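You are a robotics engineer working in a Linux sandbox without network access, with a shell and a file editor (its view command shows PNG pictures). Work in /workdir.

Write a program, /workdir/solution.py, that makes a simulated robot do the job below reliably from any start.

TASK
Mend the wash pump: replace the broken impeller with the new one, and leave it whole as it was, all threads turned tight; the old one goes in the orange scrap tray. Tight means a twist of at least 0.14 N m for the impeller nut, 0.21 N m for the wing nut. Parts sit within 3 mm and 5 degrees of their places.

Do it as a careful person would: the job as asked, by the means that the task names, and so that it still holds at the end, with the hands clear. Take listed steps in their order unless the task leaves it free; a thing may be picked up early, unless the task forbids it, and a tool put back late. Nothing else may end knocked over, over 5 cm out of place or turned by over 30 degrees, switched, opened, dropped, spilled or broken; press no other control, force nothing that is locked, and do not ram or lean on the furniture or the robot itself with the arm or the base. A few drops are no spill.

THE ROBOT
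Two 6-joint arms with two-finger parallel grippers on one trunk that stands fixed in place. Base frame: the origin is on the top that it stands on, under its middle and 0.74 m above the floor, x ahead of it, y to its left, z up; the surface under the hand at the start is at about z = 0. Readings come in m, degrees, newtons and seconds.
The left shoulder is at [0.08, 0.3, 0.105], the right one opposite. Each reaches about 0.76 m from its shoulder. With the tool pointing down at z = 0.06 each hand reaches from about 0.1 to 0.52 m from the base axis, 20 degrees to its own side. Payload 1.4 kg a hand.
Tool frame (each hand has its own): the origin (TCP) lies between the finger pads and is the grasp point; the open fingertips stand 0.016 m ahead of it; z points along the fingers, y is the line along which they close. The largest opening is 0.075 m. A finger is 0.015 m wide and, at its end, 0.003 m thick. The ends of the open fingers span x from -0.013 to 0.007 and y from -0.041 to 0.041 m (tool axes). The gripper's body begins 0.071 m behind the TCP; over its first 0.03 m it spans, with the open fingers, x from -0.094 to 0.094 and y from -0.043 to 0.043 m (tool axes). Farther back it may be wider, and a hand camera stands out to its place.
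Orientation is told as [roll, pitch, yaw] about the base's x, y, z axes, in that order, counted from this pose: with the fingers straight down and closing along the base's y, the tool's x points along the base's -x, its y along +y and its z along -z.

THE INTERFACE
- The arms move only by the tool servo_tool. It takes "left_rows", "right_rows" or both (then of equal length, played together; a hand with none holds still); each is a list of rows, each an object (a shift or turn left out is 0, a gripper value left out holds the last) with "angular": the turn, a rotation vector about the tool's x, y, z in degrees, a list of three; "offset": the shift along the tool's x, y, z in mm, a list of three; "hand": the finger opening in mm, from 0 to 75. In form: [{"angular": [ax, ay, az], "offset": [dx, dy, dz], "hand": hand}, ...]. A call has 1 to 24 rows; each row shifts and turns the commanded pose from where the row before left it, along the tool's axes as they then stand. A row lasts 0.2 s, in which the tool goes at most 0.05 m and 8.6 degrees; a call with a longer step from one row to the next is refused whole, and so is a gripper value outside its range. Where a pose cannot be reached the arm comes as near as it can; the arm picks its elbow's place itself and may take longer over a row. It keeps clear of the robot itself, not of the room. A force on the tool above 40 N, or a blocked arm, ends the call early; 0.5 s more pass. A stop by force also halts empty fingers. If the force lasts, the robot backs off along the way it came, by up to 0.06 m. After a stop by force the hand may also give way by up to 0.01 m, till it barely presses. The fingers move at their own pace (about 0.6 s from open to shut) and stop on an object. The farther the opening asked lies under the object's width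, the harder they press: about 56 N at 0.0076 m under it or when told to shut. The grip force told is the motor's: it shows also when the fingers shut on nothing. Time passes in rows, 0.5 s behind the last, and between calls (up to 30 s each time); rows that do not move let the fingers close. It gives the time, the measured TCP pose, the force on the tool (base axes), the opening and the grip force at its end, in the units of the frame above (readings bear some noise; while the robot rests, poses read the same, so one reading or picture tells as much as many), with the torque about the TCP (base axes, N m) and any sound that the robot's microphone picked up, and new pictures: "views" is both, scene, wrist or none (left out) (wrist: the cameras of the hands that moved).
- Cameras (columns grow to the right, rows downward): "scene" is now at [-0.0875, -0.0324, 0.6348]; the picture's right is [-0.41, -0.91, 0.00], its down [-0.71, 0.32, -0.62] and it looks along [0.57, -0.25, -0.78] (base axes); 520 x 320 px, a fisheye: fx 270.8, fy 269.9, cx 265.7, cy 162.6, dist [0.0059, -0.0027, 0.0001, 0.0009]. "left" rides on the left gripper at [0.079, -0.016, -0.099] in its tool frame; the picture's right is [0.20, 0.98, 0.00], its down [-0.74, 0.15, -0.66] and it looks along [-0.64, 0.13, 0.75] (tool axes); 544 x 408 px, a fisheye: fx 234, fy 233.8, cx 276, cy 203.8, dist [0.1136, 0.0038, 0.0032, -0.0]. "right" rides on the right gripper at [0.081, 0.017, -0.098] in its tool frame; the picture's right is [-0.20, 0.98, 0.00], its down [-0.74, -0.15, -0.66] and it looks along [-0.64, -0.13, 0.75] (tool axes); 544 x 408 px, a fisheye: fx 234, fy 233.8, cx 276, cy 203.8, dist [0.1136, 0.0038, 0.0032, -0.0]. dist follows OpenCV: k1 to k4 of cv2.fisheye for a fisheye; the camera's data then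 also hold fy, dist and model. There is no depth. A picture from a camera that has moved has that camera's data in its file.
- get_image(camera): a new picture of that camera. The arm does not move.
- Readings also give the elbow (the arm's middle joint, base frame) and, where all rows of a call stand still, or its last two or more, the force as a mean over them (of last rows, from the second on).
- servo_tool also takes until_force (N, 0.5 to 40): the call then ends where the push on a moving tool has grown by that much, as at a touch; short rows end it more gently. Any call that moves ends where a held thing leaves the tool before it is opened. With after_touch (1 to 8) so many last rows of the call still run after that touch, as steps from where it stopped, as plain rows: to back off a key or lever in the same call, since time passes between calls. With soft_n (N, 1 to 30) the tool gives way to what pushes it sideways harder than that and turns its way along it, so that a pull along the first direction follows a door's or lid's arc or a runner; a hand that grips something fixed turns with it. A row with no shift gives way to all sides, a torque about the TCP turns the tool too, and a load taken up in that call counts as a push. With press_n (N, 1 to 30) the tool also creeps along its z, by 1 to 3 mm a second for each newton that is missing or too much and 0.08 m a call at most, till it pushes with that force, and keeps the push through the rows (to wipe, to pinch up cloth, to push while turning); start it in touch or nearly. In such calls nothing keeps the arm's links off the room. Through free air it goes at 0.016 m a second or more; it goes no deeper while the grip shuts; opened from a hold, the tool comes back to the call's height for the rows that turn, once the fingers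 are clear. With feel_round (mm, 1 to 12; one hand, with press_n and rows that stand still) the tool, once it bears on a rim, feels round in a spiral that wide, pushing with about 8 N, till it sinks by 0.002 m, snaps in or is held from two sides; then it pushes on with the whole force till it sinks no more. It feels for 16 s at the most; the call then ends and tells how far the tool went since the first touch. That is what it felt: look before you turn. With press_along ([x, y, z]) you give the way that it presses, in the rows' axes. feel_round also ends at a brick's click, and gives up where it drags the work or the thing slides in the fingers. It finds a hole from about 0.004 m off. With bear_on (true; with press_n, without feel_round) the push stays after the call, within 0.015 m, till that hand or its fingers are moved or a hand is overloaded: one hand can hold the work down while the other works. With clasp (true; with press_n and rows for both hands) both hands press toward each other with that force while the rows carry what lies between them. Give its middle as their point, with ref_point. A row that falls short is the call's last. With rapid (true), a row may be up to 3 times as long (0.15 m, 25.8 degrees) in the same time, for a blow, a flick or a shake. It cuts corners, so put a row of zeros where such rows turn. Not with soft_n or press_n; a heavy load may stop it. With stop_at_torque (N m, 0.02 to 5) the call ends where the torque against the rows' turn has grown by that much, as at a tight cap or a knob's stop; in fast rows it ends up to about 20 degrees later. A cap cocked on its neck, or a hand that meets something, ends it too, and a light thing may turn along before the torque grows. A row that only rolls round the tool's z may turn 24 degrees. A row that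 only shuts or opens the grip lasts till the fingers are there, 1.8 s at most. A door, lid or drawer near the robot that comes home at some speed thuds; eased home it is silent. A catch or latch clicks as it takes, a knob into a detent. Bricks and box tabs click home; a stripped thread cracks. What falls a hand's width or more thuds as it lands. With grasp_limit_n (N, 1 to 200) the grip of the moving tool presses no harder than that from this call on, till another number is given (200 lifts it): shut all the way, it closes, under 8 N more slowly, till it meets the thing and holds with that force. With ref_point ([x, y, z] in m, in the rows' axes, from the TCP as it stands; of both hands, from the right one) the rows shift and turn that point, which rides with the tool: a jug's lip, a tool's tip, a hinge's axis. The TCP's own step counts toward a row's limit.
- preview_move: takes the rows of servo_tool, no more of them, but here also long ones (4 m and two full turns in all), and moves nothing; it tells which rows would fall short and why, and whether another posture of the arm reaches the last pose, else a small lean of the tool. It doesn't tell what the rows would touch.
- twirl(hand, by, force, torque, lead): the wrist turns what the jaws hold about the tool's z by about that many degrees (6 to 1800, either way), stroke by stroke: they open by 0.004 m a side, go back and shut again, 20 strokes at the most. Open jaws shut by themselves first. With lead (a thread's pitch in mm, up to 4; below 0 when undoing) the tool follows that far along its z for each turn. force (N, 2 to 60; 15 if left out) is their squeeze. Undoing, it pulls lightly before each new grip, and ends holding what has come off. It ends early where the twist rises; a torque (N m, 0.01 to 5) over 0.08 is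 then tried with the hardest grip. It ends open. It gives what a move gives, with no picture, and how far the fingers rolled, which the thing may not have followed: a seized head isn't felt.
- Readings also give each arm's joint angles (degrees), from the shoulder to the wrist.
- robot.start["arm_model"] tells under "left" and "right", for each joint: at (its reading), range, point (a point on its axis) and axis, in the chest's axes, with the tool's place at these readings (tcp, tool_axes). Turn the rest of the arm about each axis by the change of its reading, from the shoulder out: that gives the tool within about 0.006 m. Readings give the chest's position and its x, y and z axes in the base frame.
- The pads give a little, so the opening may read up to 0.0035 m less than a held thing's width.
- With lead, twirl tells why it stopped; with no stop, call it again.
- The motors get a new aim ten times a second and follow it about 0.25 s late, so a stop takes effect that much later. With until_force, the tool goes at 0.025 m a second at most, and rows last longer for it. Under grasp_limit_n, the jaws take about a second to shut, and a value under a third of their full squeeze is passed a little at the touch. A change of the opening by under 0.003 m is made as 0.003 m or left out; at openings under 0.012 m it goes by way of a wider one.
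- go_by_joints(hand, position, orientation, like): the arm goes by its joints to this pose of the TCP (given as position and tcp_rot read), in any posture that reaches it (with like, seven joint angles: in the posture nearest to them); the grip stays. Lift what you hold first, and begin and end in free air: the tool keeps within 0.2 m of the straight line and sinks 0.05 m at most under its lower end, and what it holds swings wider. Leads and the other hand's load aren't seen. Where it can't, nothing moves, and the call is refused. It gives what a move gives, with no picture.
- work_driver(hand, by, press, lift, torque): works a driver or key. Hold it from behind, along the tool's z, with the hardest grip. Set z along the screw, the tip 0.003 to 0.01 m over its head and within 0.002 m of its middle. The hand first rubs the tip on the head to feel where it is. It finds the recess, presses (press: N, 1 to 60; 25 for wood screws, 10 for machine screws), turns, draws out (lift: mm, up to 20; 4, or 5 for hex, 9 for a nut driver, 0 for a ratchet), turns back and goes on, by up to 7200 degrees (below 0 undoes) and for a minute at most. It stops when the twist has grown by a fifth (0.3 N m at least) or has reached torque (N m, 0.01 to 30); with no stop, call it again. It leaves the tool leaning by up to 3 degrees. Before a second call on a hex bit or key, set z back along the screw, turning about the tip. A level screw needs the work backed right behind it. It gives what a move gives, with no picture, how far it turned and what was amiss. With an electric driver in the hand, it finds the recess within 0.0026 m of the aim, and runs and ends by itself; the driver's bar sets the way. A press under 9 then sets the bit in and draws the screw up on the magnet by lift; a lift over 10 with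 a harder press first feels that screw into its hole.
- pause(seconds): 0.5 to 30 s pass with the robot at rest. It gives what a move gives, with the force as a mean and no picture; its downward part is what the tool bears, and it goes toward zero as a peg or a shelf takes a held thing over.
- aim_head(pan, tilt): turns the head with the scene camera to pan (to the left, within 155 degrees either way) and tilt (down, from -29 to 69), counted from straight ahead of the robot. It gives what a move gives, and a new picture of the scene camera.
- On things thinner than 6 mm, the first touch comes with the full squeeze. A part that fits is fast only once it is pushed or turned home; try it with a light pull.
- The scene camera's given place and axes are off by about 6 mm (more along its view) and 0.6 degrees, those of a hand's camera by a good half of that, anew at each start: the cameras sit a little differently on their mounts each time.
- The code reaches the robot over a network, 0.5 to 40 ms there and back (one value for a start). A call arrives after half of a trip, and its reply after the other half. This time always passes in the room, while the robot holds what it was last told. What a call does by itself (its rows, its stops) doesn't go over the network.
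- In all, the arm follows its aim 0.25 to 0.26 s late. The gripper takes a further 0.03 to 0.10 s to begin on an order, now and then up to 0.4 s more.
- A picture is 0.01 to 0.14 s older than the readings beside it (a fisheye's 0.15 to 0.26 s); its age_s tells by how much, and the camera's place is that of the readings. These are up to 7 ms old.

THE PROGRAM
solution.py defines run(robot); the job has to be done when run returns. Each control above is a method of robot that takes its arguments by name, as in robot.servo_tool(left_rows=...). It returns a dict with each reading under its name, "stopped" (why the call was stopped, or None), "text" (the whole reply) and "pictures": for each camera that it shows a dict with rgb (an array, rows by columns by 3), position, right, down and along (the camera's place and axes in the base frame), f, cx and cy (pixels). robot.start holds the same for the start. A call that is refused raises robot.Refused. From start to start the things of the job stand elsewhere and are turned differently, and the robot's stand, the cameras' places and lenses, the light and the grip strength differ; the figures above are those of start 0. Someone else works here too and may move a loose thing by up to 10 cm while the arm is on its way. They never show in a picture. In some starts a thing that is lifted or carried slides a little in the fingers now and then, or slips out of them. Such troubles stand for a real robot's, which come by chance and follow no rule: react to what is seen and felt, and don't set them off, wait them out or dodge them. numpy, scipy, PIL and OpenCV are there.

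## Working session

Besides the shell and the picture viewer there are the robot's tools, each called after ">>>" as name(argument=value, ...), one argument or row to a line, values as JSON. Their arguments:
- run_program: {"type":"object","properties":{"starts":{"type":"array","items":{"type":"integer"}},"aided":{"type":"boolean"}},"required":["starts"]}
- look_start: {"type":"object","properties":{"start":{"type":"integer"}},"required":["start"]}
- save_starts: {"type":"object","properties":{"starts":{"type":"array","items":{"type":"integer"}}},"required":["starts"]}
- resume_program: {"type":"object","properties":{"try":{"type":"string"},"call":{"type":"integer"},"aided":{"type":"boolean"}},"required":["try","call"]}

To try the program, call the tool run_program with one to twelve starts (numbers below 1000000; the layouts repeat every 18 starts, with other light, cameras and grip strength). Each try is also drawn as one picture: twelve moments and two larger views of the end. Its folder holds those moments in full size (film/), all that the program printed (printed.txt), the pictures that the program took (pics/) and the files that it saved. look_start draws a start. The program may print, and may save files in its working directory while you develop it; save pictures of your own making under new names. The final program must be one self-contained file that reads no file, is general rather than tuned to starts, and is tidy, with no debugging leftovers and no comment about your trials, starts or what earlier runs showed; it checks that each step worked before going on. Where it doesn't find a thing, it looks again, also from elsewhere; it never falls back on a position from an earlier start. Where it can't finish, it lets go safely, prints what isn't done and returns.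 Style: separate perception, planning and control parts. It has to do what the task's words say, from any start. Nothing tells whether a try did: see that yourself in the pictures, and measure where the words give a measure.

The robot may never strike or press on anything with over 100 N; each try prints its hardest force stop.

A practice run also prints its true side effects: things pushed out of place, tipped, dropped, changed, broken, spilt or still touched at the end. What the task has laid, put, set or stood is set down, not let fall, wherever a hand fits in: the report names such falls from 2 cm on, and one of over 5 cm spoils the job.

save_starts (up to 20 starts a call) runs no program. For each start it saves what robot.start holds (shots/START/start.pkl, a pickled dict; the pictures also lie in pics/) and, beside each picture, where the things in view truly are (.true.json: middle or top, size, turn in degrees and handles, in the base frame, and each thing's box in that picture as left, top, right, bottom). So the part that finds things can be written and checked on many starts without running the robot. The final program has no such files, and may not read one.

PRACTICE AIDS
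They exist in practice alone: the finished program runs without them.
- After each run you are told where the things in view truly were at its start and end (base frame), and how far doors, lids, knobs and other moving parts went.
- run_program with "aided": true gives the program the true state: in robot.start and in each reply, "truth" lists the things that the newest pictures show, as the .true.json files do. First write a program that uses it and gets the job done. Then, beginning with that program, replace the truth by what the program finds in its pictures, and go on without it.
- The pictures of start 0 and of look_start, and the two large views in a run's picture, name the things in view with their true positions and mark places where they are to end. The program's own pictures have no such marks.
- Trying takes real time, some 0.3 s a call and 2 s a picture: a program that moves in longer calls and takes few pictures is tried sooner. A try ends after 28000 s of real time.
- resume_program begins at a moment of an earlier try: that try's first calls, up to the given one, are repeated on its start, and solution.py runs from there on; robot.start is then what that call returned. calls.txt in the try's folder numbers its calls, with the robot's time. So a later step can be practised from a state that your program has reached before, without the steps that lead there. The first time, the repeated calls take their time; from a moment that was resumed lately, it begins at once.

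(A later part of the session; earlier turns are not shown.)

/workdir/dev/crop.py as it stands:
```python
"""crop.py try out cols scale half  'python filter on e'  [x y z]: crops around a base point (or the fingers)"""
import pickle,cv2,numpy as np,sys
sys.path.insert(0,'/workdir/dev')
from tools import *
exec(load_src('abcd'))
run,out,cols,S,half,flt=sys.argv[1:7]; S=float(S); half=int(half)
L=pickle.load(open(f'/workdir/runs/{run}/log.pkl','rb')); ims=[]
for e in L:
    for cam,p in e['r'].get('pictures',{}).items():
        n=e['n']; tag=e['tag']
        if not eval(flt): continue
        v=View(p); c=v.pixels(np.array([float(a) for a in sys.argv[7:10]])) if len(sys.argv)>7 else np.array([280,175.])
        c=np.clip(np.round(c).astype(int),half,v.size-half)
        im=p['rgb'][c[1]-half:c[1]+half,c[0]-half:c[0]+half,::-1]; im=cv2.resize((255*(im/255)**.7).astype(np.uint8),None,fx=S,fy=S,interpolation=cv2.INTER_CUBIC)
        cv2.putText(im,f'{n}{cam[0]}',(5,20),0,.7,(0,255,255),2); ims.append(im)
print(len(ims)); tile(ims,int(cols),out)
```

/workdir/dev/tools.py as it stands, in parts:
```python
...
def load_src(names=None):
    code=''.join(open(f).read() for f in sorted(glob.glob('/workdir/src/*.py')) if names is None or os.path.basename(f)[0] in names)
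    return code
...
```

```bash
cd /workdir; cat dev/t7.py dev/t8.py
```

```text
class Thing(Frame):
    def __init__(s,B,name,shape,parent,T,sig):
        super().__init__(B,parent,T,sig); s.name,s.shape=name,shape
THINGS=[]
def obstacles(skip=()):
    s=Shape().block(box_corners((-200,900),(-900,900),(-50,BOARD))).tube(50,0,700)
    s.block(box_corners((500,700),(-400,400),(0,270)))
    for t in THINGS:
        if t not in skip and not isinstance(t.parent,ToolFrame): s.add(t.shape,t.place,False)
    return s
def shape_points(shape):
    P=[shape.edges[:,:3]]
    for s in shape.solids:
        if isinstance(s,Tube): P.append(carry(s.frame,[s.radius*direction(a)+z*UP for a in range(0,360,20) for z in (s.low,s.high)]))
    return np.vstack(P)
def travel(h,T,opening=None):
    pts=gripper_points(int(max(h.opening,opening or 0)))
    if h.load: pts=np.vstack([pts,carry(h.load.T,shape_points(h.load.shape))])
    t0=time.process_time(); w=route(h.tool,h.aimed,T,pts,obstacles())
    print('   route',None if w is None else len(w),round(time.process_time()-t0,2))
    if w is None:
        print('no route',h.aimed[:3,3],T[:3,3],clearance(pts,h.aimed,obstacles()),clearance(pts,T,obstacles()),h.tool.angles_for(T)); raise Trouble('no route')
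    return h.swing(w,opening)
def whole(pump,skip=()):
    s=Shape().add(pump.shape)
    for t in THINGS:
        if t.parent is pump and t not in skip: s.add(t.shape,t.T)
    return s
def see_pump(h,pump,skip=(),**kw):
    return see(h,h.look(),pump,whole(pump,skip),others=[(h.load,h.load.shape)] if h.load else [],**kw)
def stroke_rows(h,centre,y0,y1,rise,step):
    n=int(np.ceil(abs(y1-y0)/step)); P=[]
    for k in range(n):
        c=centre+UP*rise*(k+1)/n; P.append(pitched_to_reach(h.tool,down(c,y0+(y1-y0)*(k+1)/n),c-10*UP))
    return h.rows_along(h.readings_for(P),40,25.5 if step>8.5 else 8.5)
def unscrew(h,pump,nut):
    robot=h.robot; b=h.bearing(nut.position); G=19.5
    y0=b-30+wrap(yaw_of(nut.place)-(b-30),180)
    at=lambda dz=0: nut.position+(G+dz)*UP
    T=lambda y,dz=0: pitched_to_reach(h.tool,down(at(dz),y),at(dz)-10*UP)
    travel(h,leaned_to_reach(h.tool,down(at(28),y0)),opening=44); see_pump(h,pump)
    h.move(T(y0),pace=10); see_pump(h,pump); h.move(T(y0)); h.settle(); show(h,'at nut'); turned_by=0
    for stroke in range(20):
        y1=b+95 if stroke==0 else y0+180
        if y1-y0<50: y1=y0+25
        rise=(y1-y0)/360; rows=[{'hand':0.0 if stroke==0 else 11.0}]
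        rows+=stroke_rows(h,at(),y0,y1,rise,7.5 if stroke==0 else 22.5)+[{}]
        nut.T=nut.T@upright(0,0,rise,y1-y0); turned_by+=y1-y0
        if turned_by>6*360:
            h.play(rows,rapid=True); h.move(T(y1,4)); show(h,f'pull {turned_by:.0f}'); print(robot.near('wing nut',nut.position))
            if h.place[2,3]>at(2.3)[2] and h.force[2]>-4: break
            rows=h.rows_along(h.readings_for([T(y1)]))+[{}]
        y0=y1-180
        rows+=[{'hand':42.0}]+stroke_rows(h,at(),y1,y0,0,22.5)+[{}]
        h.play(rows+[{}]*(stroke%4==0),rapid=True); show(h,'stroke'); print(robot.near('wing nut',nut.position),f'believed {yaw_of(nut.place):.0f}')
        if stroke%4==0: see_pump(h,pump,(nut,)); h.move(T(y0)); h.settle(0.7,1)
    nut.put(h.tool,inverse(T(y1))@nut.place,(.5,.3,.7,2,2,5)); h.load=nut
    h.move(T(y1,12),pace=6); show(h,'off'); h.look()
    h.move(leaned_to_reach(h.tool,down(at(0)*[1,1,0]+165*UP,y1))); h.look()
def set_down(h,spot,yaw=None,gap_=0):
    part=h.load
    want=lambda y,dz: upright(spot[0],spot[1],BOARD+dz,y)@inverse(part.T)
    y=yaw if yaw is not None else h.bearing(spot)-(tool_yaw(inverse(part.T)))
    travel(h,want(y,25)); h.look(); show(h,'hover')
    h.move(want(y,5)); h.settle(.8,1); show(h,'near')
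    for dz in (-1.5,-3.5,-5.5,-7.5):
        ok=h.move(want(y,dz),pace=3,until_force=12); show(h,f'down {dz}'); print(h.robot.near(part.name,spot),'believed',part.position)
        if not ok or h.force[2]>4: break
    h.look(); w=h.opening
    h.grip(min(75,w+24)); show(h,'released'); T=part.place; part.put(None,upright(T[0,3],T[1,3],BOARD,yaw_of(T)),(1.5,1.5,.3,.3,.3,5)); h.load=None
    h.look(); h.move(shifted(h.place,(0,0,35))); h.look(); print(h.robot.near(part.name,spot),'believed',part.position)
def park(h): travel(h,leaned_to_reach(h.tool,down((300,(1 if h.side=='left' else -1)*370,150),0)))
def run(robot):
    robot=Spy(robot,*REPLAY); B=Belief(); R=Hand(robot,'right',B); L=Hand(robot,'left',B)
    try:
        t=robot.things('wash pump motor')[0]
        pump=Thing(B,'wash pump motor',motor_shape(),None,upright(t['centre'][0]*1000,t['centre'][1]*1000,BOARD,t['yaw']+90),(3,3,.5,.1,.1,1))
        housing=Thing(B,'pump housing',housing_shape(),pump,pose((0,0,PLATE)),(.2,.2,.1,.1,.1,.2))
        nuts=[Thing(B,'wing nut',wing_nut_shape(),pump,upright(*(s+(PLATE+EAR)*UP),90),(.1,.1,.1,.1,.1,5)) for s in STUDS]
        THINGS.extend([pump,housing]+nuts); py=pump.position[1]
        for t in robot.things('orange scrap tray')+robot.things('new impeller'):
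            THINGS.append(Thing(B,t['name'],Shape().tube(t['size'][0]*600,0,t['size'][2]*1000),None,pose((t['centre'][0]*1000,t['centre'][1]*1000,8)),np.ones(6)))
        calibrate(R,pump,whole(pump)); unscrew(R,pump,nuts[2]); set_down(R,np.array([370,py-130,0]))
        if py<-20: unscrew(R,pump,nuts[0]); set_down(R,np.array([370,py-190,0]))
        park(R); calibrate(L,pump,whole(pump))
        unscrew(L,pump,nuts[1]); set_down(L,np.array([380,py+330,0]))
        if py>=-20: unscrew(L,pump,nuts[0]); set_down(L,np.array([380,py+270,0]))
        h=L; b=h.bearing(pump.position); c=lambda dz=0: housing.position+(57+dz)*UP
        for lean in range(0,45,2):
            T=lambda dz=0: pitched(down(c(dz),b),lean,c(dz))
            if h.tool.slack(T(60))>2: break
        print('lean',lean)
        travel(h,T(35),opening=70); see_pump(h,pump); h.move(T(),pace=10); see_pump(h,pump); h.move(T()); h.settle(); show(h,'at neck'); h.look()
        h.grip(0,40); show(h,'grip'); h.look(); T0=h.place
        housing.hand_over(h.tool,(.3,.3,.3,.3,.3,.3)); h.load=housing
        for dz in (5,20,40,58):
            h.move(shifted(T0,(0,0,dz)),pace=5); show(h,f'lift {dz}'); v=h.look(); print(robot.near('pump housing',pump.position),robot.near('wash pump motor',pump.position))
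            see(h,v,housing,housing.shape)
        THINGS.append(Thing(B,'guide ring',Shape().tube(38,0,34),pump,pose((0,0,PLATE)),np.ones(6)))
        set_down(h,np.array([310,py+175,0]),0)
        for h in (L,R):
            b=h.bearing(pump.position)
            for a,z,yaw in [(0,170,0),(0,145,-70),(0,145,70),(-30,140,20),(0,145,-110),(0,145,110)]:
                travel(h,leaned_to_reach(h.tool,down(pump.position*[1,1,0]+a*direction(b+yaw)+z*UP,b+yaw)),opening=75); robot.tag='ring'; see(h,h.look(),pump,whole(pump)); robot.tag=''
            park(h)
        robot.get_image(camera='scene')
        ring=THINGS[-1]; ring.shape=Shape().ring(38,22,72).tube(38,0,22,3).ring(17.5,34,40).tube(17.5,22,34,bore=13.4).ring(13.4,34,32,-1); ring.put(pump,pose((0,0,PLATE)),(.3,.3,.1,.1,.1,.1))
        pump.shape.ring(42,PLATE+3.7,72)
        for st in STUDS: pump.shape.tube(2.7,PLATE,PLATE+40,8,frame=pose(st))
        h=L; b=h.bearing(pump.position); c=lambda dz=0: ring.position+(41.5+dz)*UP
        for lean in range(0,45,2):
            T=lambda dz=0: pitched(down(c(dz),b),lean,c(dz)-12*UP)
            if h.tool.slack(T(56))>2: break
        print('lean',lean)
        travel(h,T(35),opening=58); see_pump(h,pump); h.move(T(),pace=10); see_pump(h,pump); h.move(T()); h.settle(); show(h,'at collar')
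        h.grip(0,25); show(h,'grip'); h.look(); T0=h.place
        ring.hand_over(h.tool,(.3,.3,.3,.3,.3,.3)); h.load=ring
        for dz in (5,25,56):
            h.move(shifted(T0,(0,0,dz)),pace=5); show(h,f'lift {dz}'); v=h.look(); print(robot.near('guide ring',pump.position),robot.near('wash pump motor',pump.position))
            see(h,v,ring,ring.shape)
        set_down(h,np.array([190,py+200,0]),0)
        THINGS.append(Thing(B,'x',Shape().tube(27,4,17).tube(11,17,32),pump,pose((0,0,PLATE)),np.ones(6)))
        b=h.bearing(pump.position)
        for a,z,yaw in [(0,160,0),(0,135,-70),(0,135,70),(-35,135,20),(20,130,-110),(20,130,110)]:
            travel(h,leaned_to_reach(h.tool,down(pump.position*[1,1,0]+a*direction(b+yaw)+z*UP,b+yaw)),opening=75); robot.tag='open'; see(h,h.look(),pump,whole(pump)); robot.tag=''
        print(robot.truth)
        park(h); h=R
        for a,d,z,pitch in [(20,135,50,20),(50,135,60,30),(90,135,60,30)]:
            travel(h,pitched(down(pump.position*[1,1,0]-d*direction(a)+z*UP,a),pitch,pump.position*[1,1,0]-d*direction(a)+z*UP)); robot.tag='label'; h.look(); robot.tag=''
        park(h)
    finally: dump()
REPLAY=('007_start5',234)
class Thing(Frame):
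    def __init__(s,B,name,shape,parent,T,sig):
        super().__init__(B,parent,T,sig); s.name,s.shape=name,shape
THINGS=[]
def obstacles(skip=()):
    s=Shape().block(box_corners((-200,900),(-900,900),(-50,BOARD))).tube(50,0,700)
    s.block(box_corners((500,700),(-400,400),(0,270)))
    for t in THINGS:
        if t not in skip and not isinstance(t.parent,ToolFrame): s.add(t.shape,t.place,False)
    return s
def shape_points(shape):
    P=[shape.edges[:,:3]]
    for s in shape.solids:
        if isinstance(s,Tube): P.append(carry(s.frame,[s.radius*direction(a)+z*UP for a in range(0,360,20) for z in (s.low,s.high)]))
    return np.vstack(P)
def travel(h,T,opening=None):
    pts=gripper_points(int(max(h.opening,opening or 0)))
    if h.load: pts=np.vstack([pts,carry(h.load.T,shape_points(h.load.shape))])
    t0=time.process_time(); w=route(h.tool,h.aimed,T,pts,obstacles())
    print('   route',None if w is None else len(w),round(time.process_time()-t0,2))
    if w is None:
        print('no route',h.aimed[:3,3],T[:3,3],clearance(pts,h.aimed,obstacles()),clearance(pts,T,obstacles()),h.tool.angles_for(T)); raise Trouble('no route')
    return h.swing(w,opening)
def whole(pump,skip=()):
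    s=Shape().add(pump.shape)
    for t in THINGS:
        if t.parent is pump and t not in skip: s.add(t.shape,t.T)
    return s
def see_pump(h,pump,skip=(),**kw):
    return see(h,h.look(),pump,whole(pump,skip),others=[(h.load,h.load.shape)] if h.load else [],**kw)
def stroke_rows(h,centre,y0,y1,rise,step):
    n=int(np.ceil(abs(y1-y0)/step)); P=[]
    for k in range(n):
        c=centre+UP*rise*(k+1)/n; P.append(pitched_to_reach(h.tool,down(c,y0+(y1-y0)*(k+1)/n),c-10*UP))
    return h.rows_along(h.readings_for(P),40,25.5 if step>8.5 else 8.5)
def unscrew(h,pump,nut):
    robot=h.robot; b=h.bearing(nut.position); G=19.5
    y0=b-30+wrap(yaw_of(nut.place)-(b-30),180)
    at=lambda dz=0: nut.position+(G+dz)*UP
    T=lambda y,dz=0: pitched_to_reach(h.tool,down(at(dz),y),at(dz)-10*UP)
    travel(h,leaned_to_reach(h.tool,down(at(28),y0)),opening=44); see_pump(h,pump)
    h.move(T(y0),pace=10); see_pump(h,pump); h.move(T(y0)); h.settle(); show(h,'at nut'); turned_by=0
    for stroke in range(20):
        y1=b+95 if stroke==0 else y0+180
        if y1-y0<50: y1=y0+25
        rise=(y1-y0)/360; rows=[{'hand':0.0 if stroke==0 else 11.0}]
        rows+=stroke_rows(h,at(),y0,y1,rise,7.5 if stroke==0 else 22.5)+[{}]
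        nut.T=nut.T@upright(0,0,rise,y1-y0); turned_by+=y1-y0
        if turned_by>6*360:
            h.play(rows,rapid=True); h.move(T(y1,4)); show(h,f'pull {turned_by:.0f}'); print(robot.near('wing nut',nut.position))
            if h.place[2,3]>at(2.3)[2] and h.force[2]>-4: break
            rows=h.rows_along(h.readings_for([T(y1)]))+[{}]
        y0=y1-180
        rows+=[{'hand':42.0}]+stroke_rows(h,at(),y1,y0,0,22.5)+[{}]
        h.play(rows+[{}]*(stroke%4==0),rapid=True); show(h,'stroke'); print(robot.near('wing nut',nut.position),f'believed {yaw_of(nut.place):.0f}')
        if stroke%4==0: see_pump(h,pump,(nut,)); h.move(T(y0)); h.settle(0.7,1)
    nut.put(h.tool,inverse(T(y1))@nut.place,(.5,.3,.7,2,2,5)); h.load=nut
    h.move(T(y1,12),pace=6); show(h,'off'); h.look()
    h.move(leaned_to_reach(h.tool,down(at(0)*[1,1,0]+165*UP,y1))); h.look()
def set_down(h,spot,yaw=None,gap_=0):
    part=h.load
    want=lambda y,dz: upright(spot[0],spot[1],BOARD+dz,y)@inverse(part.T)
    y=yaw if yaw is not None else h.bearing(spot)-(tool_yaw(inverse(part.T)))
    travel(h,want(y,25)); h.look(); show(h,'hover')
    h.move(want(y,5)); h.settle(.8,1); show(h,'near')
    for dz in (-1.5,-3.5,-5.5,-7.5):
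        ok=h.move(want(y,dz),pace=3,until_force=12); show(h,f'down {dz}'); print(h.robot.near(part.name,spot),'believed',part.position)
        if not ok or h.force[2]>4: break
    h.look(); w=h.opening
    h.grip(min(75,w+24)); show(h,'released'); T=part.place; part.put(None,upright(T[0,3],T[1,3],BOARD,yaw_of(T)),(1.5,1.5,.3,.3,.3,5)); h.load=None
    h.look(); h.move(shifted(h.place,(0,0,35))); h.look(); print(h.robot.near(part.name,spot),'believed',part.position)
def park(h): travel(h,leaned_to_reach(h.tool,down((300,(1 if h.side=='left' else -1)*370,150),0)))
def run(robot):
    robot=Spy(robot,*REPLAY); B=Belief(); R=Hand(robot,'right',B); L=Hand(robot,'left',B)
    try:
        t=robot.things('wash pump motor')[0]
        pump=Thing(B,'wash pump motor',motor_shape(),None,upright(t['centre'][0]*1000,t['centre'][1]*1000,BOARD,t['yaw']+90),(3,3,.5,.1,.1,1))
        housing=Thing(B,'pump housing',housing_shape(),pump,pose((0,0,PLATE)),(.2,.2,.1,.1,.1,.2))
        nuts=[Thing(B,'wing nut',wing_nut_shape(),pump,upright(*(s+(PLATE+EAR)*UP),90),(.1,.1,.1,.1,.1,5)) for s in STUDS]
        THINGS.extend([pump,housing]+nuts); py=pump.position[1]
        for t in robot.things('orange scrap tray')+robot.things('new impeller'):
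            THINGS.append(Thing(B,t['name'],Shape().tube(t['size'][0]*600,0,t['size'][2]*1000),None,pose((t['centre'][0]*1000,t['centre'][1]*1000,8)),np.ones(6)))
        calibrate(R,pump,whole(pump)); unscrew(R,pump,nuts[2]); set_down(R,np.array([370,py-130,0]))
        if py<-20: unscrew(R,pump,nuts[0]); set_down(R,np.array([370,py-190,0]))
        park(R); calibrate(L,pump,whole(pump))
        unscrew(L,pump,nuts[1]); set_down(L,np.array([380,py+330,0]))
        if py>=-20: unscrew(L,pump,nuts[0]); set_down(L,np.array([380,py+270,0]))
        h=L; b=h.bearing(pump.position); c=lambda dz=0: housing.position+(57+dz)*UP
        for lean in range(0,45,2):
            T=lambda dz=0: pitched(down(c(dz),b),lean,c(dz))
            if h.tool.slack(T(60))>2: break
        print('lean',lean)
        travel(h,T(35),opening=70); see_pump(h,pump); h.move(T(),pace=10); see_pump(h,pump); h.move(T()); h.settle(); show(h,'at neck'); h.look()
        h.grip(0,40); show(h,'grip'); h.look(); T0=h.place
        housing.hand_over(h.tool,(.3,.3,.3,.3,.3,.3)); h.load=housing
        for dz in (5,20,40,58):
            h.move(shifted(T0,(0,0,dz)),pace=5); show(h,f'lift {dz}'); v=h.look(); print(robot.near('pump housing',pump.position),robot.near('wash pump motor',pump.position))
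            see(h,v,housing,housing.shape)
        THINGS.append(Thing(B,'guide ring',Shape().tube(38,0,34),pump,pose((0,0,PLATE)),np.ones(6)))
        set_down(h,np.array([310,py+175,0]),0)
        for h in (L,R):
            b=h.bearing(pump.position)
            for a,z,yaw in [(0,170,0),(0,145,-70),(0,145,70),(-30,140,20),(0,145,-110),(0,145,110)]:
                travel(h,leaned_to_reach(h.tool,down(pump.position*[1,1,0]+a*direction(b+yaw)+z*UP,b+yaw)),opening=75); robot.tag='ring'; see(h,h.look(),pump,whole(pump)); robot.tag=''
            park(h)
        robot.get_image(camera='scene')
        ring=THINGS[-1]; ring.shape=Shape().ring(38,22,72).tube(38,0,22,3).ring(17.5,34,40).tube(17.5,22,34,bore=13.4).ring(13.4,34,32,-1); ring.put(pump,pose((0,0,PLATE)),(.3,.3,.1,.1,.1,.1))
        pump.shape.ring(42,PLATE+3.7,72)
        for st in STUDS: pump.shape.tube(2.7,PLATE,PLATE+40,8,frame=pose(st))
        h=L; b=h.bearing(pump.position); c=lambda dz=0: ring.position+(41.5+dz)*UP
        for lean in range(0,45,2):
            T=lambda dz=0: pitched(down(c(dz),b),lean,c(dz)-12*UP)
            if h.tool.slack(T(56))>2: break
        print('lean',lean)
        travel(h,T(35),opening=58); see_pump(h,pump); h.move(T(),pace=10); see_pump(h,pump); h.move(T()); h.settle(); show(h,'at collar')
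        h.grip(0,25); show(h,'grip'); h.look(); T0=h.place
        ring.hand_over(h.tool,(.3,.3,.3,.3,.3,.3)); h.load=ring
        for dz in (5,25,56):
            h.move(shifted(T0,(0,0,dz)),pace=5); show(h,f'lift {dz}'); v=h.look(); print(robot.near('guide ring',pump.position),robot.near('wash pump motor',pump.position))
            see(h,v,ring,ring.shape)
        set_down(h,np.array([245,py+310,0]),0)
        park(h); h=R
        pump.shape=motor_shape().ring(42,70.9,72,1).ring(39,69.8,72,-1).tube(42,PLATE,70.5,bore=38.8)
        for st in STUDS: pump.shape.tube(2.6,PLATE,PLATE+34,8,frame=pose(st)).tube(3.05,PLATE+34,PLATE+45,4,frame=pose(st))
        old=Thing(B,'broken impeller',Shape().ring(27.1,3.8,60).tube(27,0,3).tube(7,0,13),pump,pose((0,0,70)),(.2,.2,.1,.1,.1,.1))
        cap=Thing(B,'impeller nut',Shape().ring(11.05,15,36,1).tube(11,0,15,4),pump,pose((0,0,83)),(.1,.1,.1,.1,.1,.1))
        THINGS.extend([old,cap]); b=h.bearing(pump.position)
        def tell(tag): show(h,tag); print('     ',robot.near('impeller nut',pump.position),'|',robot.near('broken impeller',pump.position),'|',robot.near('wash pump motor',pump.position))
        T=lambda y,dz=0: pitched_to_reach(h.tool,down(cap.position+(19+dz)*UP,b+y),cap.position+8*UP)
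        travel(h,leaned_to_reach(h.tool,T(-30,35)),opening=40); see_pump(h,pump); h.move(T(-30),pace=10); see_pump(h,pump); h.move(T(-30)); h.settle(); tell('at cap'); h.look()
        h.grip(0,200); tell('grip'); y0=robot.things('impeller nut')[0]['yaw']
        for y in range(-27,1,3):
            h.move(T(y)); tell(f'ccw {y}')
        sign=1
        if abs(wrap(robot.things('impeller nut')[0]['yaw']-y0))<8:
            sign=-1
            for y in range(-3,-60,-4):
                h.move(T(y)); tell(f'cw {y}')
        h.grip(32); h.move(T(0)); see_pump(h,pump,(cap,)); h.move(T(0)); h.settle()
        for k in range(3):
            h.note(robot.twirl(hand='right',by=-sign*1080,lead=-1.0,force=15)); h.aim=h.reading; tell('twirl'); h.look()
            if h.opening<24: break
        cap.put(h.tool,inverse(h.place)@pose((*cap.position[:2],h.place[2,3]-19)),(.5,.3,1,2,2,.1)); h.load=cap
        h.move(shifted(h.place,(0,0,6)),pace=4,until_force=10); tell('pull')
        h.move(leaned_to_reach(h.tool,shifted(h.place,(0,0,25)))); v=h.look(); see(h,v,cap,cap.shape); tell('off')
        set_down(h,np.array([370,py-200,0]))
        for a,z,yaw in [(0,130,0),(0,125,-70),(0,125,70),(20,125,-110),(20,125,110)]:
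            travel(h,leaned_to_reach(h.tool,down(pump.position*[1,1,0]+a*direction(b+yaw)+z*UP,b+yaw)),opening=75); robot.tag='shaft'; see_pump(h,pump); robot.tag=''
        T=lambda dz=0: pitched(down(old.position+(16.5+dz)*UP,b),4,old.position)
        travel(h,T(45),opening=66); see_pump(h,pump); h.move(T(),pace=10); see_pump(h,pump); h.move(T()); h.settle(); tell('at old'); h.look()
        h.grip(0,20); tell('grip'); h.look(); T0=h.place; old.hand_over(h.tool,(.3,.3,.3,.3,.3,.3)); h.load=old
        for dz in (4,12,24,40,48):
            h.move(shifted(T0,(0,0,dz)),pace=4,until_force=20); tell(f'lift {dz}'); see(h,h.look(),old,old.shape)
        tray=[t for t in THINGS if t.name=='orange scrap tray'][0]; THINGS.remove(tray)
        set_down(h,tray.position)
        for a,z,yaw in [(0,130,0),(0,120,-70),(0,120,70),(20,120,-110),(20,120,110)]:
            travel(h,leaned_to_reach(h.tool,down(pump.position*[1,1,0]+a*direction(b+yaw)+z*UP,b+yaw)),opening=75); robot.tag='bare'; see_pump(h,pump); robot.tag=''
        new=[t for t in THINGS if t.name=='new impeller'][0]; b=h.bearing(new.position)
        for a,z,yaw in [(0,120,0),(0,70,-70),(0,60,0),(0,60,70),(20,50,-110),(20,50,110)]:
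            travel(h,leaned_to_reach(h.tool,down(new.position*[1,1,0]+a*direction(b+yaw)+z*UP,b+yaw)),opening=75); robot.tag='new'; h.look(); robot.tag=''
        for x,y,z,pitch in [(400,py-110,170,75),(420,py-70,120,80)]:
            travel(h,pitched(down((x,y,z),25),pitch,np.array([x,y,z]))); robot.tag='leaflet'; h.look(); robot.tag=''
        park(h)
    finally: dump()
REPLAY=('007_start5',234)
```

View /workdir/start0/pics/000_scene.png

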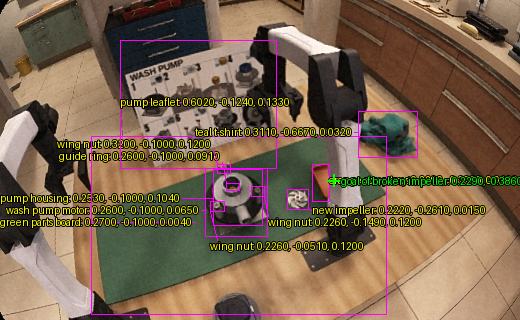

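```bash
cd /workdir; cat > /tmp/a.py <<'E'
import sys; sys.path.insert(0,'/workdir/dev')
from tools import *
exec(load_src())
S=pickle.load(open('dev/seen.pkl','rb'))
print(len(S))
import collections
for k,g in collections.Counter((s['run'],s['tag'],s['name'],s['side']) for s in S).items(): print(k,g,[s['n'] for s in S if (s['run'],s['tag'],s['name'],s['side'])==k])
print(S[0].keys())
E
python3 /tmp/a.py; tail -60 runs/009_start5/printed.txt | cut -c1-260; cat dev/t9.py
```

```text
129
('007_start0', '', 'wash pump motor', 'right') 17 [9, 11, 13, 15, 17, 19, 21, 24, 31, 38, 47, 68, 70, 75, 82, 89, 98]
('007_start0', '', 'wash pump motor', 'left') 10 [127, 129, 131, 133, 135, 137, 139, 145, 152, 159]
('007_start1', '', 'wash pump motor', 'right') 10 [9, 11, 13, 15, 17, 19, 21, 25, 32, 39]
('007_start1', '', 'wash pump motor', 'left') 12 [70, 72, 74, 76, 78, 80, 82, 86, 93, 100, 122, 124]
('008_start5', '', 'wash pump motor', 'right') 10 [9, 11, 13, 15, 17, 19, 21, 25, 32, 39]
('008_start5', '', 'wash pump motor', 'left') 19 [72, 74, 76, 78, 80, 82, 84, 91, 98, 105, 129, 131, 137, 143, 150, 173, 175, 236, 238]
('008_start5', '', 'pump housing', 'left') 4 [184, 186, 188, 190]
('008_start5', 'ring', 'wash pump motor', 'left') 6 [204, 206, 208, 210, 212, 216]
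('008_start5', 'ring', 'wash pump motor', 'right') 6 [219, 221, 223, 225, 227, 231]
('008_start5', '', 'guide ring', 'left') 3 [246, 248, 250]
('008_start5', 'open', 'wash pump motor', 'left') 6 [262, 264, 266, 268, 270, 274]
('009_start5', '', 'wash pump motor', 'left') 2 [236, 238]
('009_start5', '', 'guide ring', 'left') 3 [245, 247, 249]
('009_start5', '', 'wash pump motor', 'right') 5 [264, 266, 285, 325, 327]
('009_start5', '', 'impeller nut', 'right') 1 [298]
('009_start5', 'shaft', 'wash pump motor', 'right') 5 [312, 314, 316, 319, 323]
('009_start5', '', 'broken impeller', 'right') 5 [335, 338, 341, 344, 347]
('009_start5', 'bare', 'wash pump motor', 'right') 5 [362, 364, 366, 369, 372]
dict_keys(['run', 'n', 'tag', 'side', 'pic', 'T', 'cov', 'name', 'sup', 'opening', 'truth', 'place', 'screen'])
   see sup 0.70 n 232 d[ 0.18  0.47  0.68  0.22 -0.04  0.15] sd[0.94 1.17 0.69 0.24 0.2  0.23]
#330 [775.2 w713] at old r p[261.26  43.78  94.92] yaw 59.8 lag[ 0.29  0.25 -0.09][ 0.15  0.05 -0.04] F[ 0.11 -0.04 -0.7 ] T[0.   0.01 0.01] open 65.9 gf 0.0 q[60. 36. 63. 76. 89.  0.]
      impeller nut c[260.  50. 103.] yaw -175.0 tilt 0 z[ 95. 110.] | broken impeller c[260.  50.  85.] yaw -92.0 tilt 0 z[78. 91.] | wash pump motor c[260.  50.  65.] yaw -90.0 tilt 0 z[  8. 121.]
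#332 [777.8 w721] grip r p[260.97  44.6   96.16] yaw 59.6 lag[ 0.59 -0.55 -1.39][-0.35 -0.23  0.1 ] F[0.52 0.93 0.07] T[ 0.01 -0.02 -0.04] open 52.9 gf 15.9 q[60. 36. 63. 76. 88.  0.]
      impeller nut c[260.  50. 103.] yaw -175.0 tilt 0 z[ 95. 110.] | broken impeller c[260.  50.  86.] yaw -93.0 tilt 0 z[79. 93.] | wash pump motor c[260.  50.  65.] yaw -90.0 tilt 0 z[  8. 121.]
#334 [779.2 w727] lift 4 r p[260.32  45.05  99.25] yaw 59.7 lag[ 1.11 -0.13  0.67][-0.17  0.03 -0.05] F[ 1.32  1.82 -2.07] T[-0.03 -0.01  0.01] open 52.9 gf 15.7 q[60. 35. 62. 76. 88.  0.]
      impeller nut c[260.  50. 103.] yaw -175.0 tilt 0 z[ 95. 110.] | broken impeller c[260.  50.  88.] yaw -93.0 tilt 0 z[81. 95.] | wash pump motor c[260.  50.  65.] yaw -90.0 tilt 0 z[  8. 121.]
   see sup 0.57 n 46 d[-0.39  0.3  -0.14  0.04 -0.05  0.01] sd[0.58 0.62 0.55 0.35 0.35 0.37]
   ! 336 stopped in row 4 (right hand): the force on the tool changed by as much as was asked; the commanded pose now lies on the row's line, as far along as the tool got
   ! stopped 336 stopped in row 4 (right hand): the force on the tool changed by as much as was asked; the commanded pose now lies on the row's line, as far along as the tool got
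#336 [780.6 w733] lift 12 r p[260.35  45.36  99.45] yaw 59.8 lag[0. 0. 0.][0. 0. 0.] F[ -4.77  -6.53 -18.83] T[-0.01 -0.06 -0.02] open 52.9 gf 15.9 q[60. 36. 61. 77. 88.  0.]
      impeller nut c[260.  50. 103.] yaw -175.0 tilt 0 z[ 95. 110.] | broken impeller c[260.  51.  88.] yaw -93.0 tilt 0 z[82. 95.] | wash pump motor c[260.  50.  65.] yaw -90.0 tilt 0 z[  8. 121.]
   see sup 0.45 n 46 d[-0.04  0.03 -0.06  0.05 -0.02  0.  ] sd[0.28 0.3  0.43 0.33 0.33 0.37]
   ! 339 stopped in row 4 (right hand): the force on the tool changed by as much as was asked; the commanded pose now lies on the row's line, as far along as the tool got
   ! stopped 339 stopped in row 4 (right hand): the force on the tool changed by as much as was asked; the commanded pose now lies on the row's line, as far along as the tool got
#339 [783.0 w742] lift 24 r p[260.89  46.19  99.69] yaw 59.8 lag[0. 0. 0.][0. 0. 0.] F[1.8 3.4 0.4] T[0.02 0.01 0.  ] open 52.9 gf 15.0 q[60. 37. 60. 78. 88.  0.]
      impeller nut c[261.  52. 103.] yaw -175.0 tilt 0 z[ 95. 110.] | broken impeller c[261.  51.  88.] yaw -93.0 tilt 0 z[81. 95.] | wash pump motor c[261.  52.  65.] yaw -91.0 tilt 0 z[  8. 121.]
   see sup 0.44 n 46 d[-0.04  0.06  0.04  0.01 -0.01  0.  ] sd[0.28 0.3  0.43 0.33 0.33 0.37]
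   ! 342 stopped in row 4 (right hand): the force on the tool changed by as much as was asked; the commanded pose now lies on the row's line, as far along as the tool got
   ! stopped 342 stopped in row 4 (right hand): the force on the tool changed by as much as was asked; the commanded pose now lies on the row's line, as far along as the tool got
#342 [785.4 w752] lift 40 r p[261.58  45.89  99.85] yaw 59.7 lag[0. 0. 0.][0. 0. 0.] F[2.5 3.5 0.8] T[-0.02 -0.02  0.  ] open 52.9 gf 16.0 q[60. 36. 61. 77. 88.  0.]
      impeller nut c[261.  52. 103.] yaw -176.0 tilt 0 z[ 95. 110.] | broken impeller c[261.  52.  88.] yaw -93.0 tilt 1 z[81. 95.] | wash pump motor c[261.  52.  65.] yaw -91.0 tilt 0 z[  8. 121.]
   see sup 0.46 n 46 d[-0.09  0.01  0.05  0.02 -0.05  0.  ] sd[0.28 0.3  0.43 0.33 0.33 0.37]
   ! 345 stopped in row 4 (right hand): the force on the tool changed by as much as was asked; the commanded pose now lies on the row's line, as far along as the tool got
   ! stopped 345 stopped in row 4 (right hand): the force on the tool changed by as much as was asked; the commanded pose now lies on the row's line, as far along as the tool got
#345 [787.9 w761] lift 48 r p[261.62  46.14 100.91] yaw 59.8 lag[0. 0. 0.][0. 0. 0.] F[3.4 5.7 1.6] T[-0.03  0.01 -0.01] open 52.9 gf 16.0 q[60. 37. 60. 78. 88.  0.]
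      impeller nut c[261.  52. 103.] yaw -176.0 tilt 0 z[ 95. 110.] | broken impeller c[261.  52.  88.] yaw -93.0 tilt 0 z[81. 95.] | wash pump motor c[261.  52.  65.] yaw -91.0 tilt 0 z[  8. 121.]
   see sup 0.56 n 46 d[-0.24 -0.17 -0.26 -0.02 -0.    0.  ] sd[0.28 0.3  0.43 0.33 0.33 0.37]
   route 3 0.17
   ! 348 stopped in row 4 (right hand): the held thing left the tool; the commanded pose is now the measured one
   ! stopped 348 stopped in row 4 (right hand): the held thing left the tool; the commanded pose is now the measured one
#350 [791.7 w774] hover r p[277.14  16.57 145.34] yaw 55.7 lag[-0.1  -0.04  1.06][ 0.25 -0.15 -0.1 ] F[ 0.24  0.14 -0.12] T[-0.01 -0.02  0.03] open 20.2 gf 0.1 q[56. 30. 60. 81. 88.  0.]
#352 [795.9 w779] near r p[ 250.18 -259.73   31.05] yaw 12.0 lag[-0.38 -0.24 -0.05][ 0.02 -0.12 -0.09] F[-1.7  -0.59 -0.55] T[-0.01 -0.02  0.01] open 0.0 gf 10.6 q[ 12.  -7. 132.  50.  89.   0.]
#353 [797.5 w782] down -1.5 r p[ 249.72 -259.26   26.19] yaw 12.0 lag[-0.02 -0.75 -1.75][ 0.   -0.19 -0.15] F[-0.5  -0.44  3.32] T[-0.02  0.04  0.02] open 0.0 gf 10.0 q[ 12.  -7. 133.  48.  89.   0.]
broken impeller c[260.  53.  85.] yaw -154.0 tilt 0 z[78. 91.] believed [ 250.01 -259.26    8.26]
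   ! 354 stopped in row 3 (right hand): the force on the tool changed by as much as was asked; the commanded pose now lies on the row's line, as far along as the tool got
   ! stopped 354 stopped in row 3 (right hand): the force on the tool changed by as much as was asked; the commanded pose now lies on the row's line, as far along as the tool got
#354 [798.6 w785] down -3.5 r p[ 249.64 -259.08   26.21] yaw 12.1 lag[0. 0. 0.][0. 0. 0.] F[ 0.84 -1.63 14.17] T[0.   0.01 0.  ] open 0.0 gf 10.0 q[ 13.  -7. 133.  48.  89.   0.]
broken impeller c[260.  53.  85.] yaw -154.0 tilt 0 z[78. 91.] believed [ 249.9  -259.11    8.28]
#357 [801.3 w794] released r p[ 249.07 -256.66   26.65] yaw 11.9 lag[ 0.6 -2.4 -0.5][-0.88 -0.19  0.11] F[-0.04  0.37  2.05] T[ 0.   -0.01  0.01] open 23.8 gf 0.0 q[ 13.  -7. 133.  49.  88.   1.]
broken impeller c[260.  53.  85.] yaw -154.0 tilt 0 z[78. 91.] believed [ 249.27 -256.42    8.  ]
   route 1 0.1
   see sup 0.79 n 211 d[ 0.64  3.68 -0.37  0.47 -0.07  0.04] sd[1.35 1.46 0.86 0.27 0.24 0.27]
   route 1 0.1
   see sup 0.73 n 218 d[ 0.59  1.78 -0.11  0.21 -0.15 -0.12] sd[1.3  1.35 0.85 0.26 0.24 0.27]
   route 1 0.17
   see sup 0.80 n 212 d[ 0.08  3.72  0.66  0.52 -0.14  0.3 ] sd[1.27 1.45 0.87 0.27 0.24 0.27]
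   route 1 0.23
   see sup 0.75 n 205 d[ 0.99  1.45 -1.18  0.13 -0.09 -0.11] sd[1.4  1.39 0.93 0.26 0.25 0.27]
   route 1 0.27
   see sup 0.73 n 195 d[-0.44  3.94  0.41  0.42 -0.14  0.33] sd[1.26 1.53 0.93 0.28 0.24 0.26]
   route 3 0.19
   route 1 0.09
   route 1 0.08
   route 1 0.08
   route 1 0.22
   route 1 0.22
   route 2 0.18
   route 1 0.05
   route 3 0.36
def run(robot):
    robot=Spy(robot); B=Belief(); R=Hand(robot,'right',B); h=R
    try:
        for pan,tilt in [(0,62),(-40,56),(40,56),(-60,50)]: robot.aim_head(pan=pan,tilt=tilt)
        if robot.start['head pan, tilt'][1]>60 and abs(robot.start['head pan, tilt'][0])<3:
          base=h.chain.points[0]*[1,1,0]
          for z in (25,65,110):
            for yaw in (0,30,60,90,120,-45,-90):
                b=45; Ts=[down(base+260*direction(b)+z*UP,b+yaw/2)]+[down(base+r*direction(b)+z*UP,b+yaw) for r in range(190,60,-6)]
                rows=[]; A=h.reading
                for T in Ts:
                    s=step_of(inverse(A)@T); rows.append({'offset':s[:3].tolist(),'angular':s[3:].tolist()}); A=T
                r=robot.robot.preview_move(right_rows=rows); print(z,yaw,r['text'][:330].replace('\n',' | '),[k for k in r])
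    finally: dump()
```

```bash
cd /workdir; python3 dev/crop.py 009_start5 v/a.png 3 2.4 105 "n in (264,312,314,316,319,323)" 260 46 85; python3 dev/crop.py 009_start5 v/b.png 3 3.2 80 "tag=='new'" 235 -150 12;  grep -o "new impeller[^}]*" runs/009_start5/printed.txt | head -2; python3 - <<'E'
import json
for t in json.load(open('/workdir/shots/5/pics/000_scene.true.json'))['things']: print(t)
E
```

```text
6
6
{'name': 'new impeller', 'centre': [0.254, -0.142, 0.015], 'size': [0.054, 0.054, 0.013], 'yaw': -99.0, 'tilt': 0, 'foot_top_z': [0.008, 0.021], 'box': [241, 99, 262, 118]}
{'name': 'guide ring', 'centre': [0.26, 0.05, 0.091], 'size': [0.076, 0.076, 0.034], 'yaw': -90.0, 'tilt': 0, 'foot_top_z': [0.074, 0.108], 'box': [163, 106, 176, 115]}
{'name': 'pump housing', 'centre': [0.253, 0.05, 0.104], 'size': [0.115, 0.15, 0.06], 'yaw': -90.0, 'tilt': 0, 'foot_top_z': [0.074, 0.134], 'box': [151, 92, 202, 149]}
{'name': 'wing nut', 'centre': [0.32, 0.05, 0.12], 'size': [0.032, 0.015, 0.02], 'yaw': -90.0, 'tilt': 0, 'foot_top_z': [0.11, 0.13], 'box': [156, 86, 170, 97]}
{'name': 'wing nut', 'centre': [0.226, 0.099, 0.12], 'size': [0.032, 0.015, 0.02], 'yaw': -90.0, 'tilt': 0, 'foot_top_z': [0.11, 0.13], 'box': [145, 126, 159, 136]}
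{'name': 'wing nut', 'centre': [0.226, 0.001, 0.12], 'size': [0.032, 0.015, 0.02], 'yaw': -90.0, 'tilt': 0, 'foot_top_z': [0.11, 0.13], 'box': [186, 109, 200, 120]}
{'name': 'scrap', 'top': [0.25, -0.26, 0.012], 'size': [0.104, 0.104], 'yaw': -90.0}
{'name': 'orange scrap tray', 'centre': [0.25, -0.26, 0.019], 'size': [0.11, 0.11, 0.022], 'yaw': -90.0, 'tilt': 0, 'foot_top_z': [0.008, 0.03], 'box': [267, 72, 320, 116]}
{'name': 'teal t-shirt', 'centre': [0.311, -0.517, 0.032], 'corners': [[0.355, -0.418, 0.002], [0.211, -0.588, 0.004], [0.26, -0.618, 0.004], [0.428, -0.47, 0.008]], 'top_z': 0.111, 'own_corners': [[0.315, -0.596, 0.001], [0.307, -0.524, 0.001], [0.409, -0.468, 0.001], [0.234, -0.572, 0.001]], 'lies_open': 0.21, 'neck': [0.333, -0.433, 0.005], 'box': [321, 30, 391, 83]}
{'name': 'wash pump motor', 'centre': [0.26, 0.05, 0.065], 'size': [0.144, 0.144, 0.113], 'yaw': -90.0, 'tilt': 0, 'foot_top_z': [0.008, 0.121], 'box': [147, 88, 213, 160]}
{'name': 'green parts board', 'centre': [0.27, 0.05, 0.004], 'size': [0.82, 0.29, 0.008], 'yaw': -90.0, 'tilt': 0, 'foot_top_z': [0.0, 0.008], 'box': [60, 49, 328, 247]}
{'name': 'pump leaflet', 'centre': [0.595, 0.05, 0.133], 'size': [0.42, 0.193, 0.265], 'yaw': -90.0, 'tilt': 0, 'foot_top_z': [0.0, 0.265], 'box': [49, -45, 234, 105]}
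```

View /workdir/v/a.png

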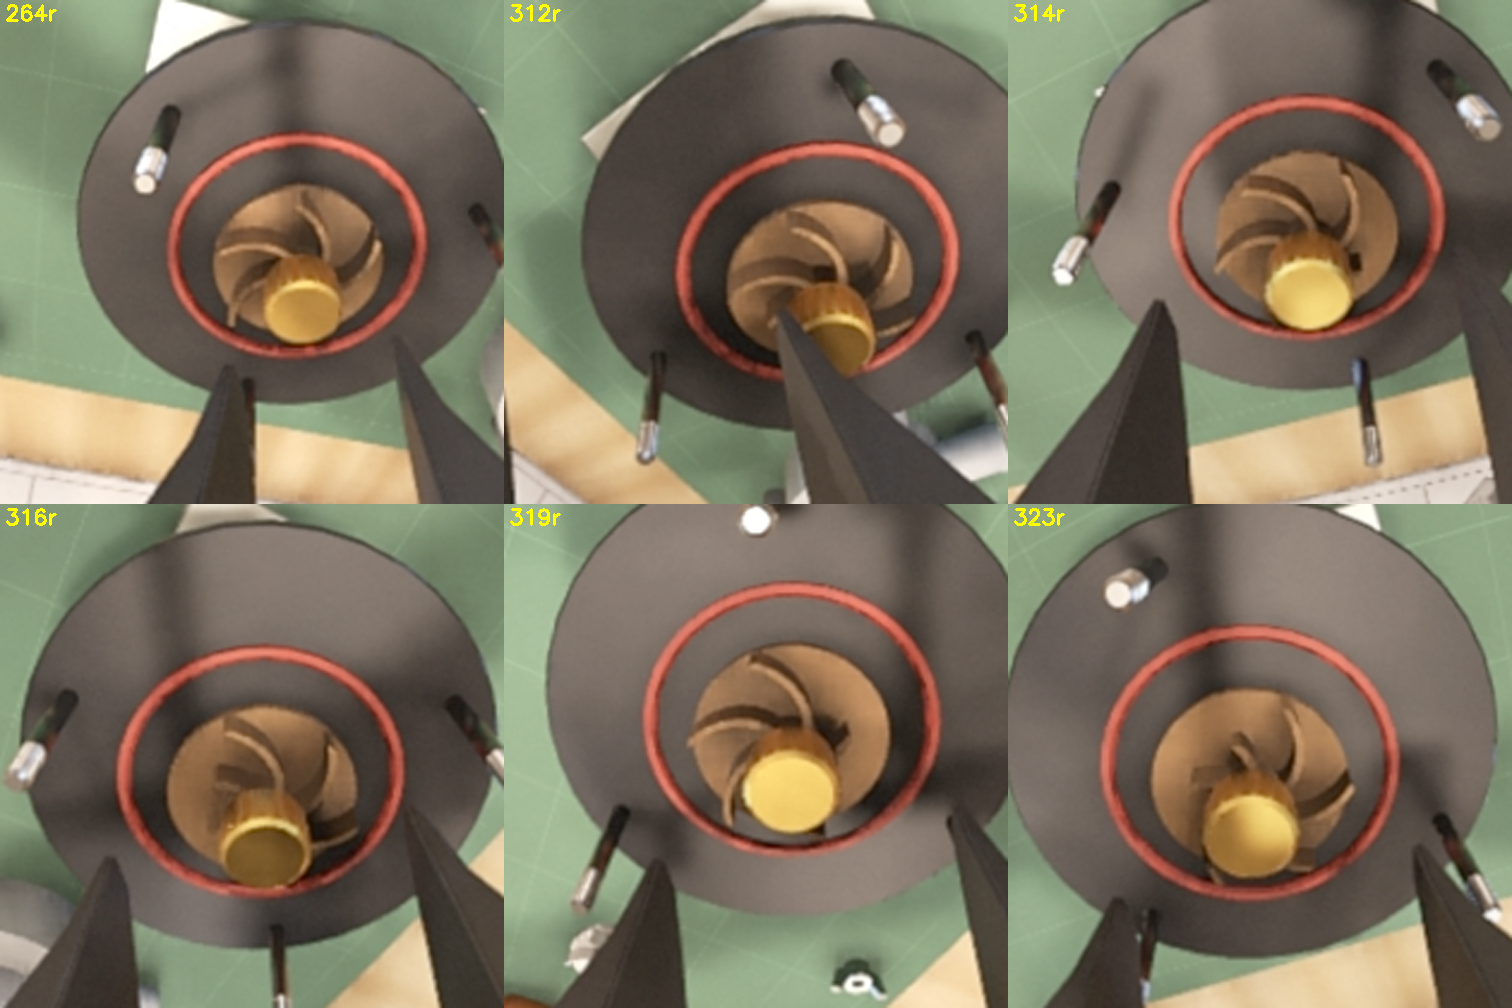

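```bash
cd /workdir; python3 dev/crop.py 009_start5 v/b.png 3 4.5 55 "tag=='new'" 254 -145 12; grep -n "wing nut c.*believed \[" runs/007_start*/printed.txt | cut -c1-200
```

```text
6
runs/007_start0/printed.txt:65:wing nut c[ 377. -227.   18.] yaw -8.0 tilt 1 z[ 8. 28.] believed [ 370.44 -230.7     6.79]
runs/007_start0/printed.txt:67:wing nut c[ 377. -227.   18.] yaw -8.0 tilt 0 z[ 8. 28.] believed [ 370.53 -230.99    6.19]
runs/007_start0/printed.txt:69:wing nut c[ 377. -227.   18.] yaw -8.0 tilt 0 z[ 8. 28.] believed [ 369.68 -230.93    8.  ]
runs/007_start0/printed.txt:113:wing nut c[ 378. -286.   18.] yaw -18.0 tilt 1 z[ 8. 28.] believed [ 370.92 -289.71    7.05]
runs/007_start0/printed.txt:115:wing nut c[ 378. -286.   18.] yaw -18.0 tilt 0 z[ 8. 28.] believed [ 370.82 -289.61    6.85]
runs/007_start0/printed.txt:117:wing nut c[ 378. -286.   18.] yaw -18.0 tilt 0 z[ 8. 28.] believed [ 370.48 -289.13    8.  ]
runs/007_start1/printed.txt:60:wing nut c[ 368. -136.   18.] yaw -172.0 tilt 0 z[ 8. 28.] believed [ 369.99 -129.68    8.01]
runs/007_start1/printed.txt:62:wing nut c[ 368. -136.   18.] yaw -172.0 tilt 0 z[ 8. 28.] believed [ 369.78 -129.82    8.  ]
runs/007_start1/printed.txt:123:wing nut c[370. 340.  18.] yaw -15.0 tilt 1 z[ 8. 28.] believed [379.24 329.21   7.37]
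runs/007_start1/printed.txt:125:wing nut c[370. 340.  18.] yaw -15.0 tilt 0 z[ 8. 28.] believed [378.87 329.51   8.  ]
runs/007_start5/printed.txt:60:wing nut c[376. -80.  19.] yaw -164.0 tilt 0 z[ 9. 29.] believed [370.37 -79.8    7.08]
runs/007_start5/printed.txt:62:wing nut c[376. -80.  18.] yaw -164.0 tilt 0 z[ 8. 28.] believed [370.67 -79.89   5.67]
runs/007_start5/printed.txt:64:wing nut c[376. -80.  18.] yaw -164.0 tilt 0 z[ 8. 28.] believed [370.65 -79.71   5.38]
runs/007_start5/printed.txt:66:wing nut c[376. -80.  18.] yaw -164.0 tilt 0 z[ 8. 28.] believed [370.45 -80.01   8.  ]
runs/007_start5/printed.txt:127:wing nut c[377. 392.  18.] yaw -5.0 tilt 1 z[ 8. 28.] believed [379.52 380.35  10.17]
runs/007_start5/printed.txt:129:wing nut c[377. 391.  18.] yaw -5.0 tilt 0 z[ 8. 28.] believed [379.72 380.03   8.  ]
runs/007_start5/printed.txt:168:wing nut c[373. 328.  18.] yaw -16.0 tilt 2 z[ 8. 29.] believed [378.52 319.98   6.8 ]
runs/007_start5/printed.txt:170:wing nut c[372. 328.  18.] yaw -16.0 tilt 0 z[ 8. 28.] believed [378.28 320.29   8.  ]
```

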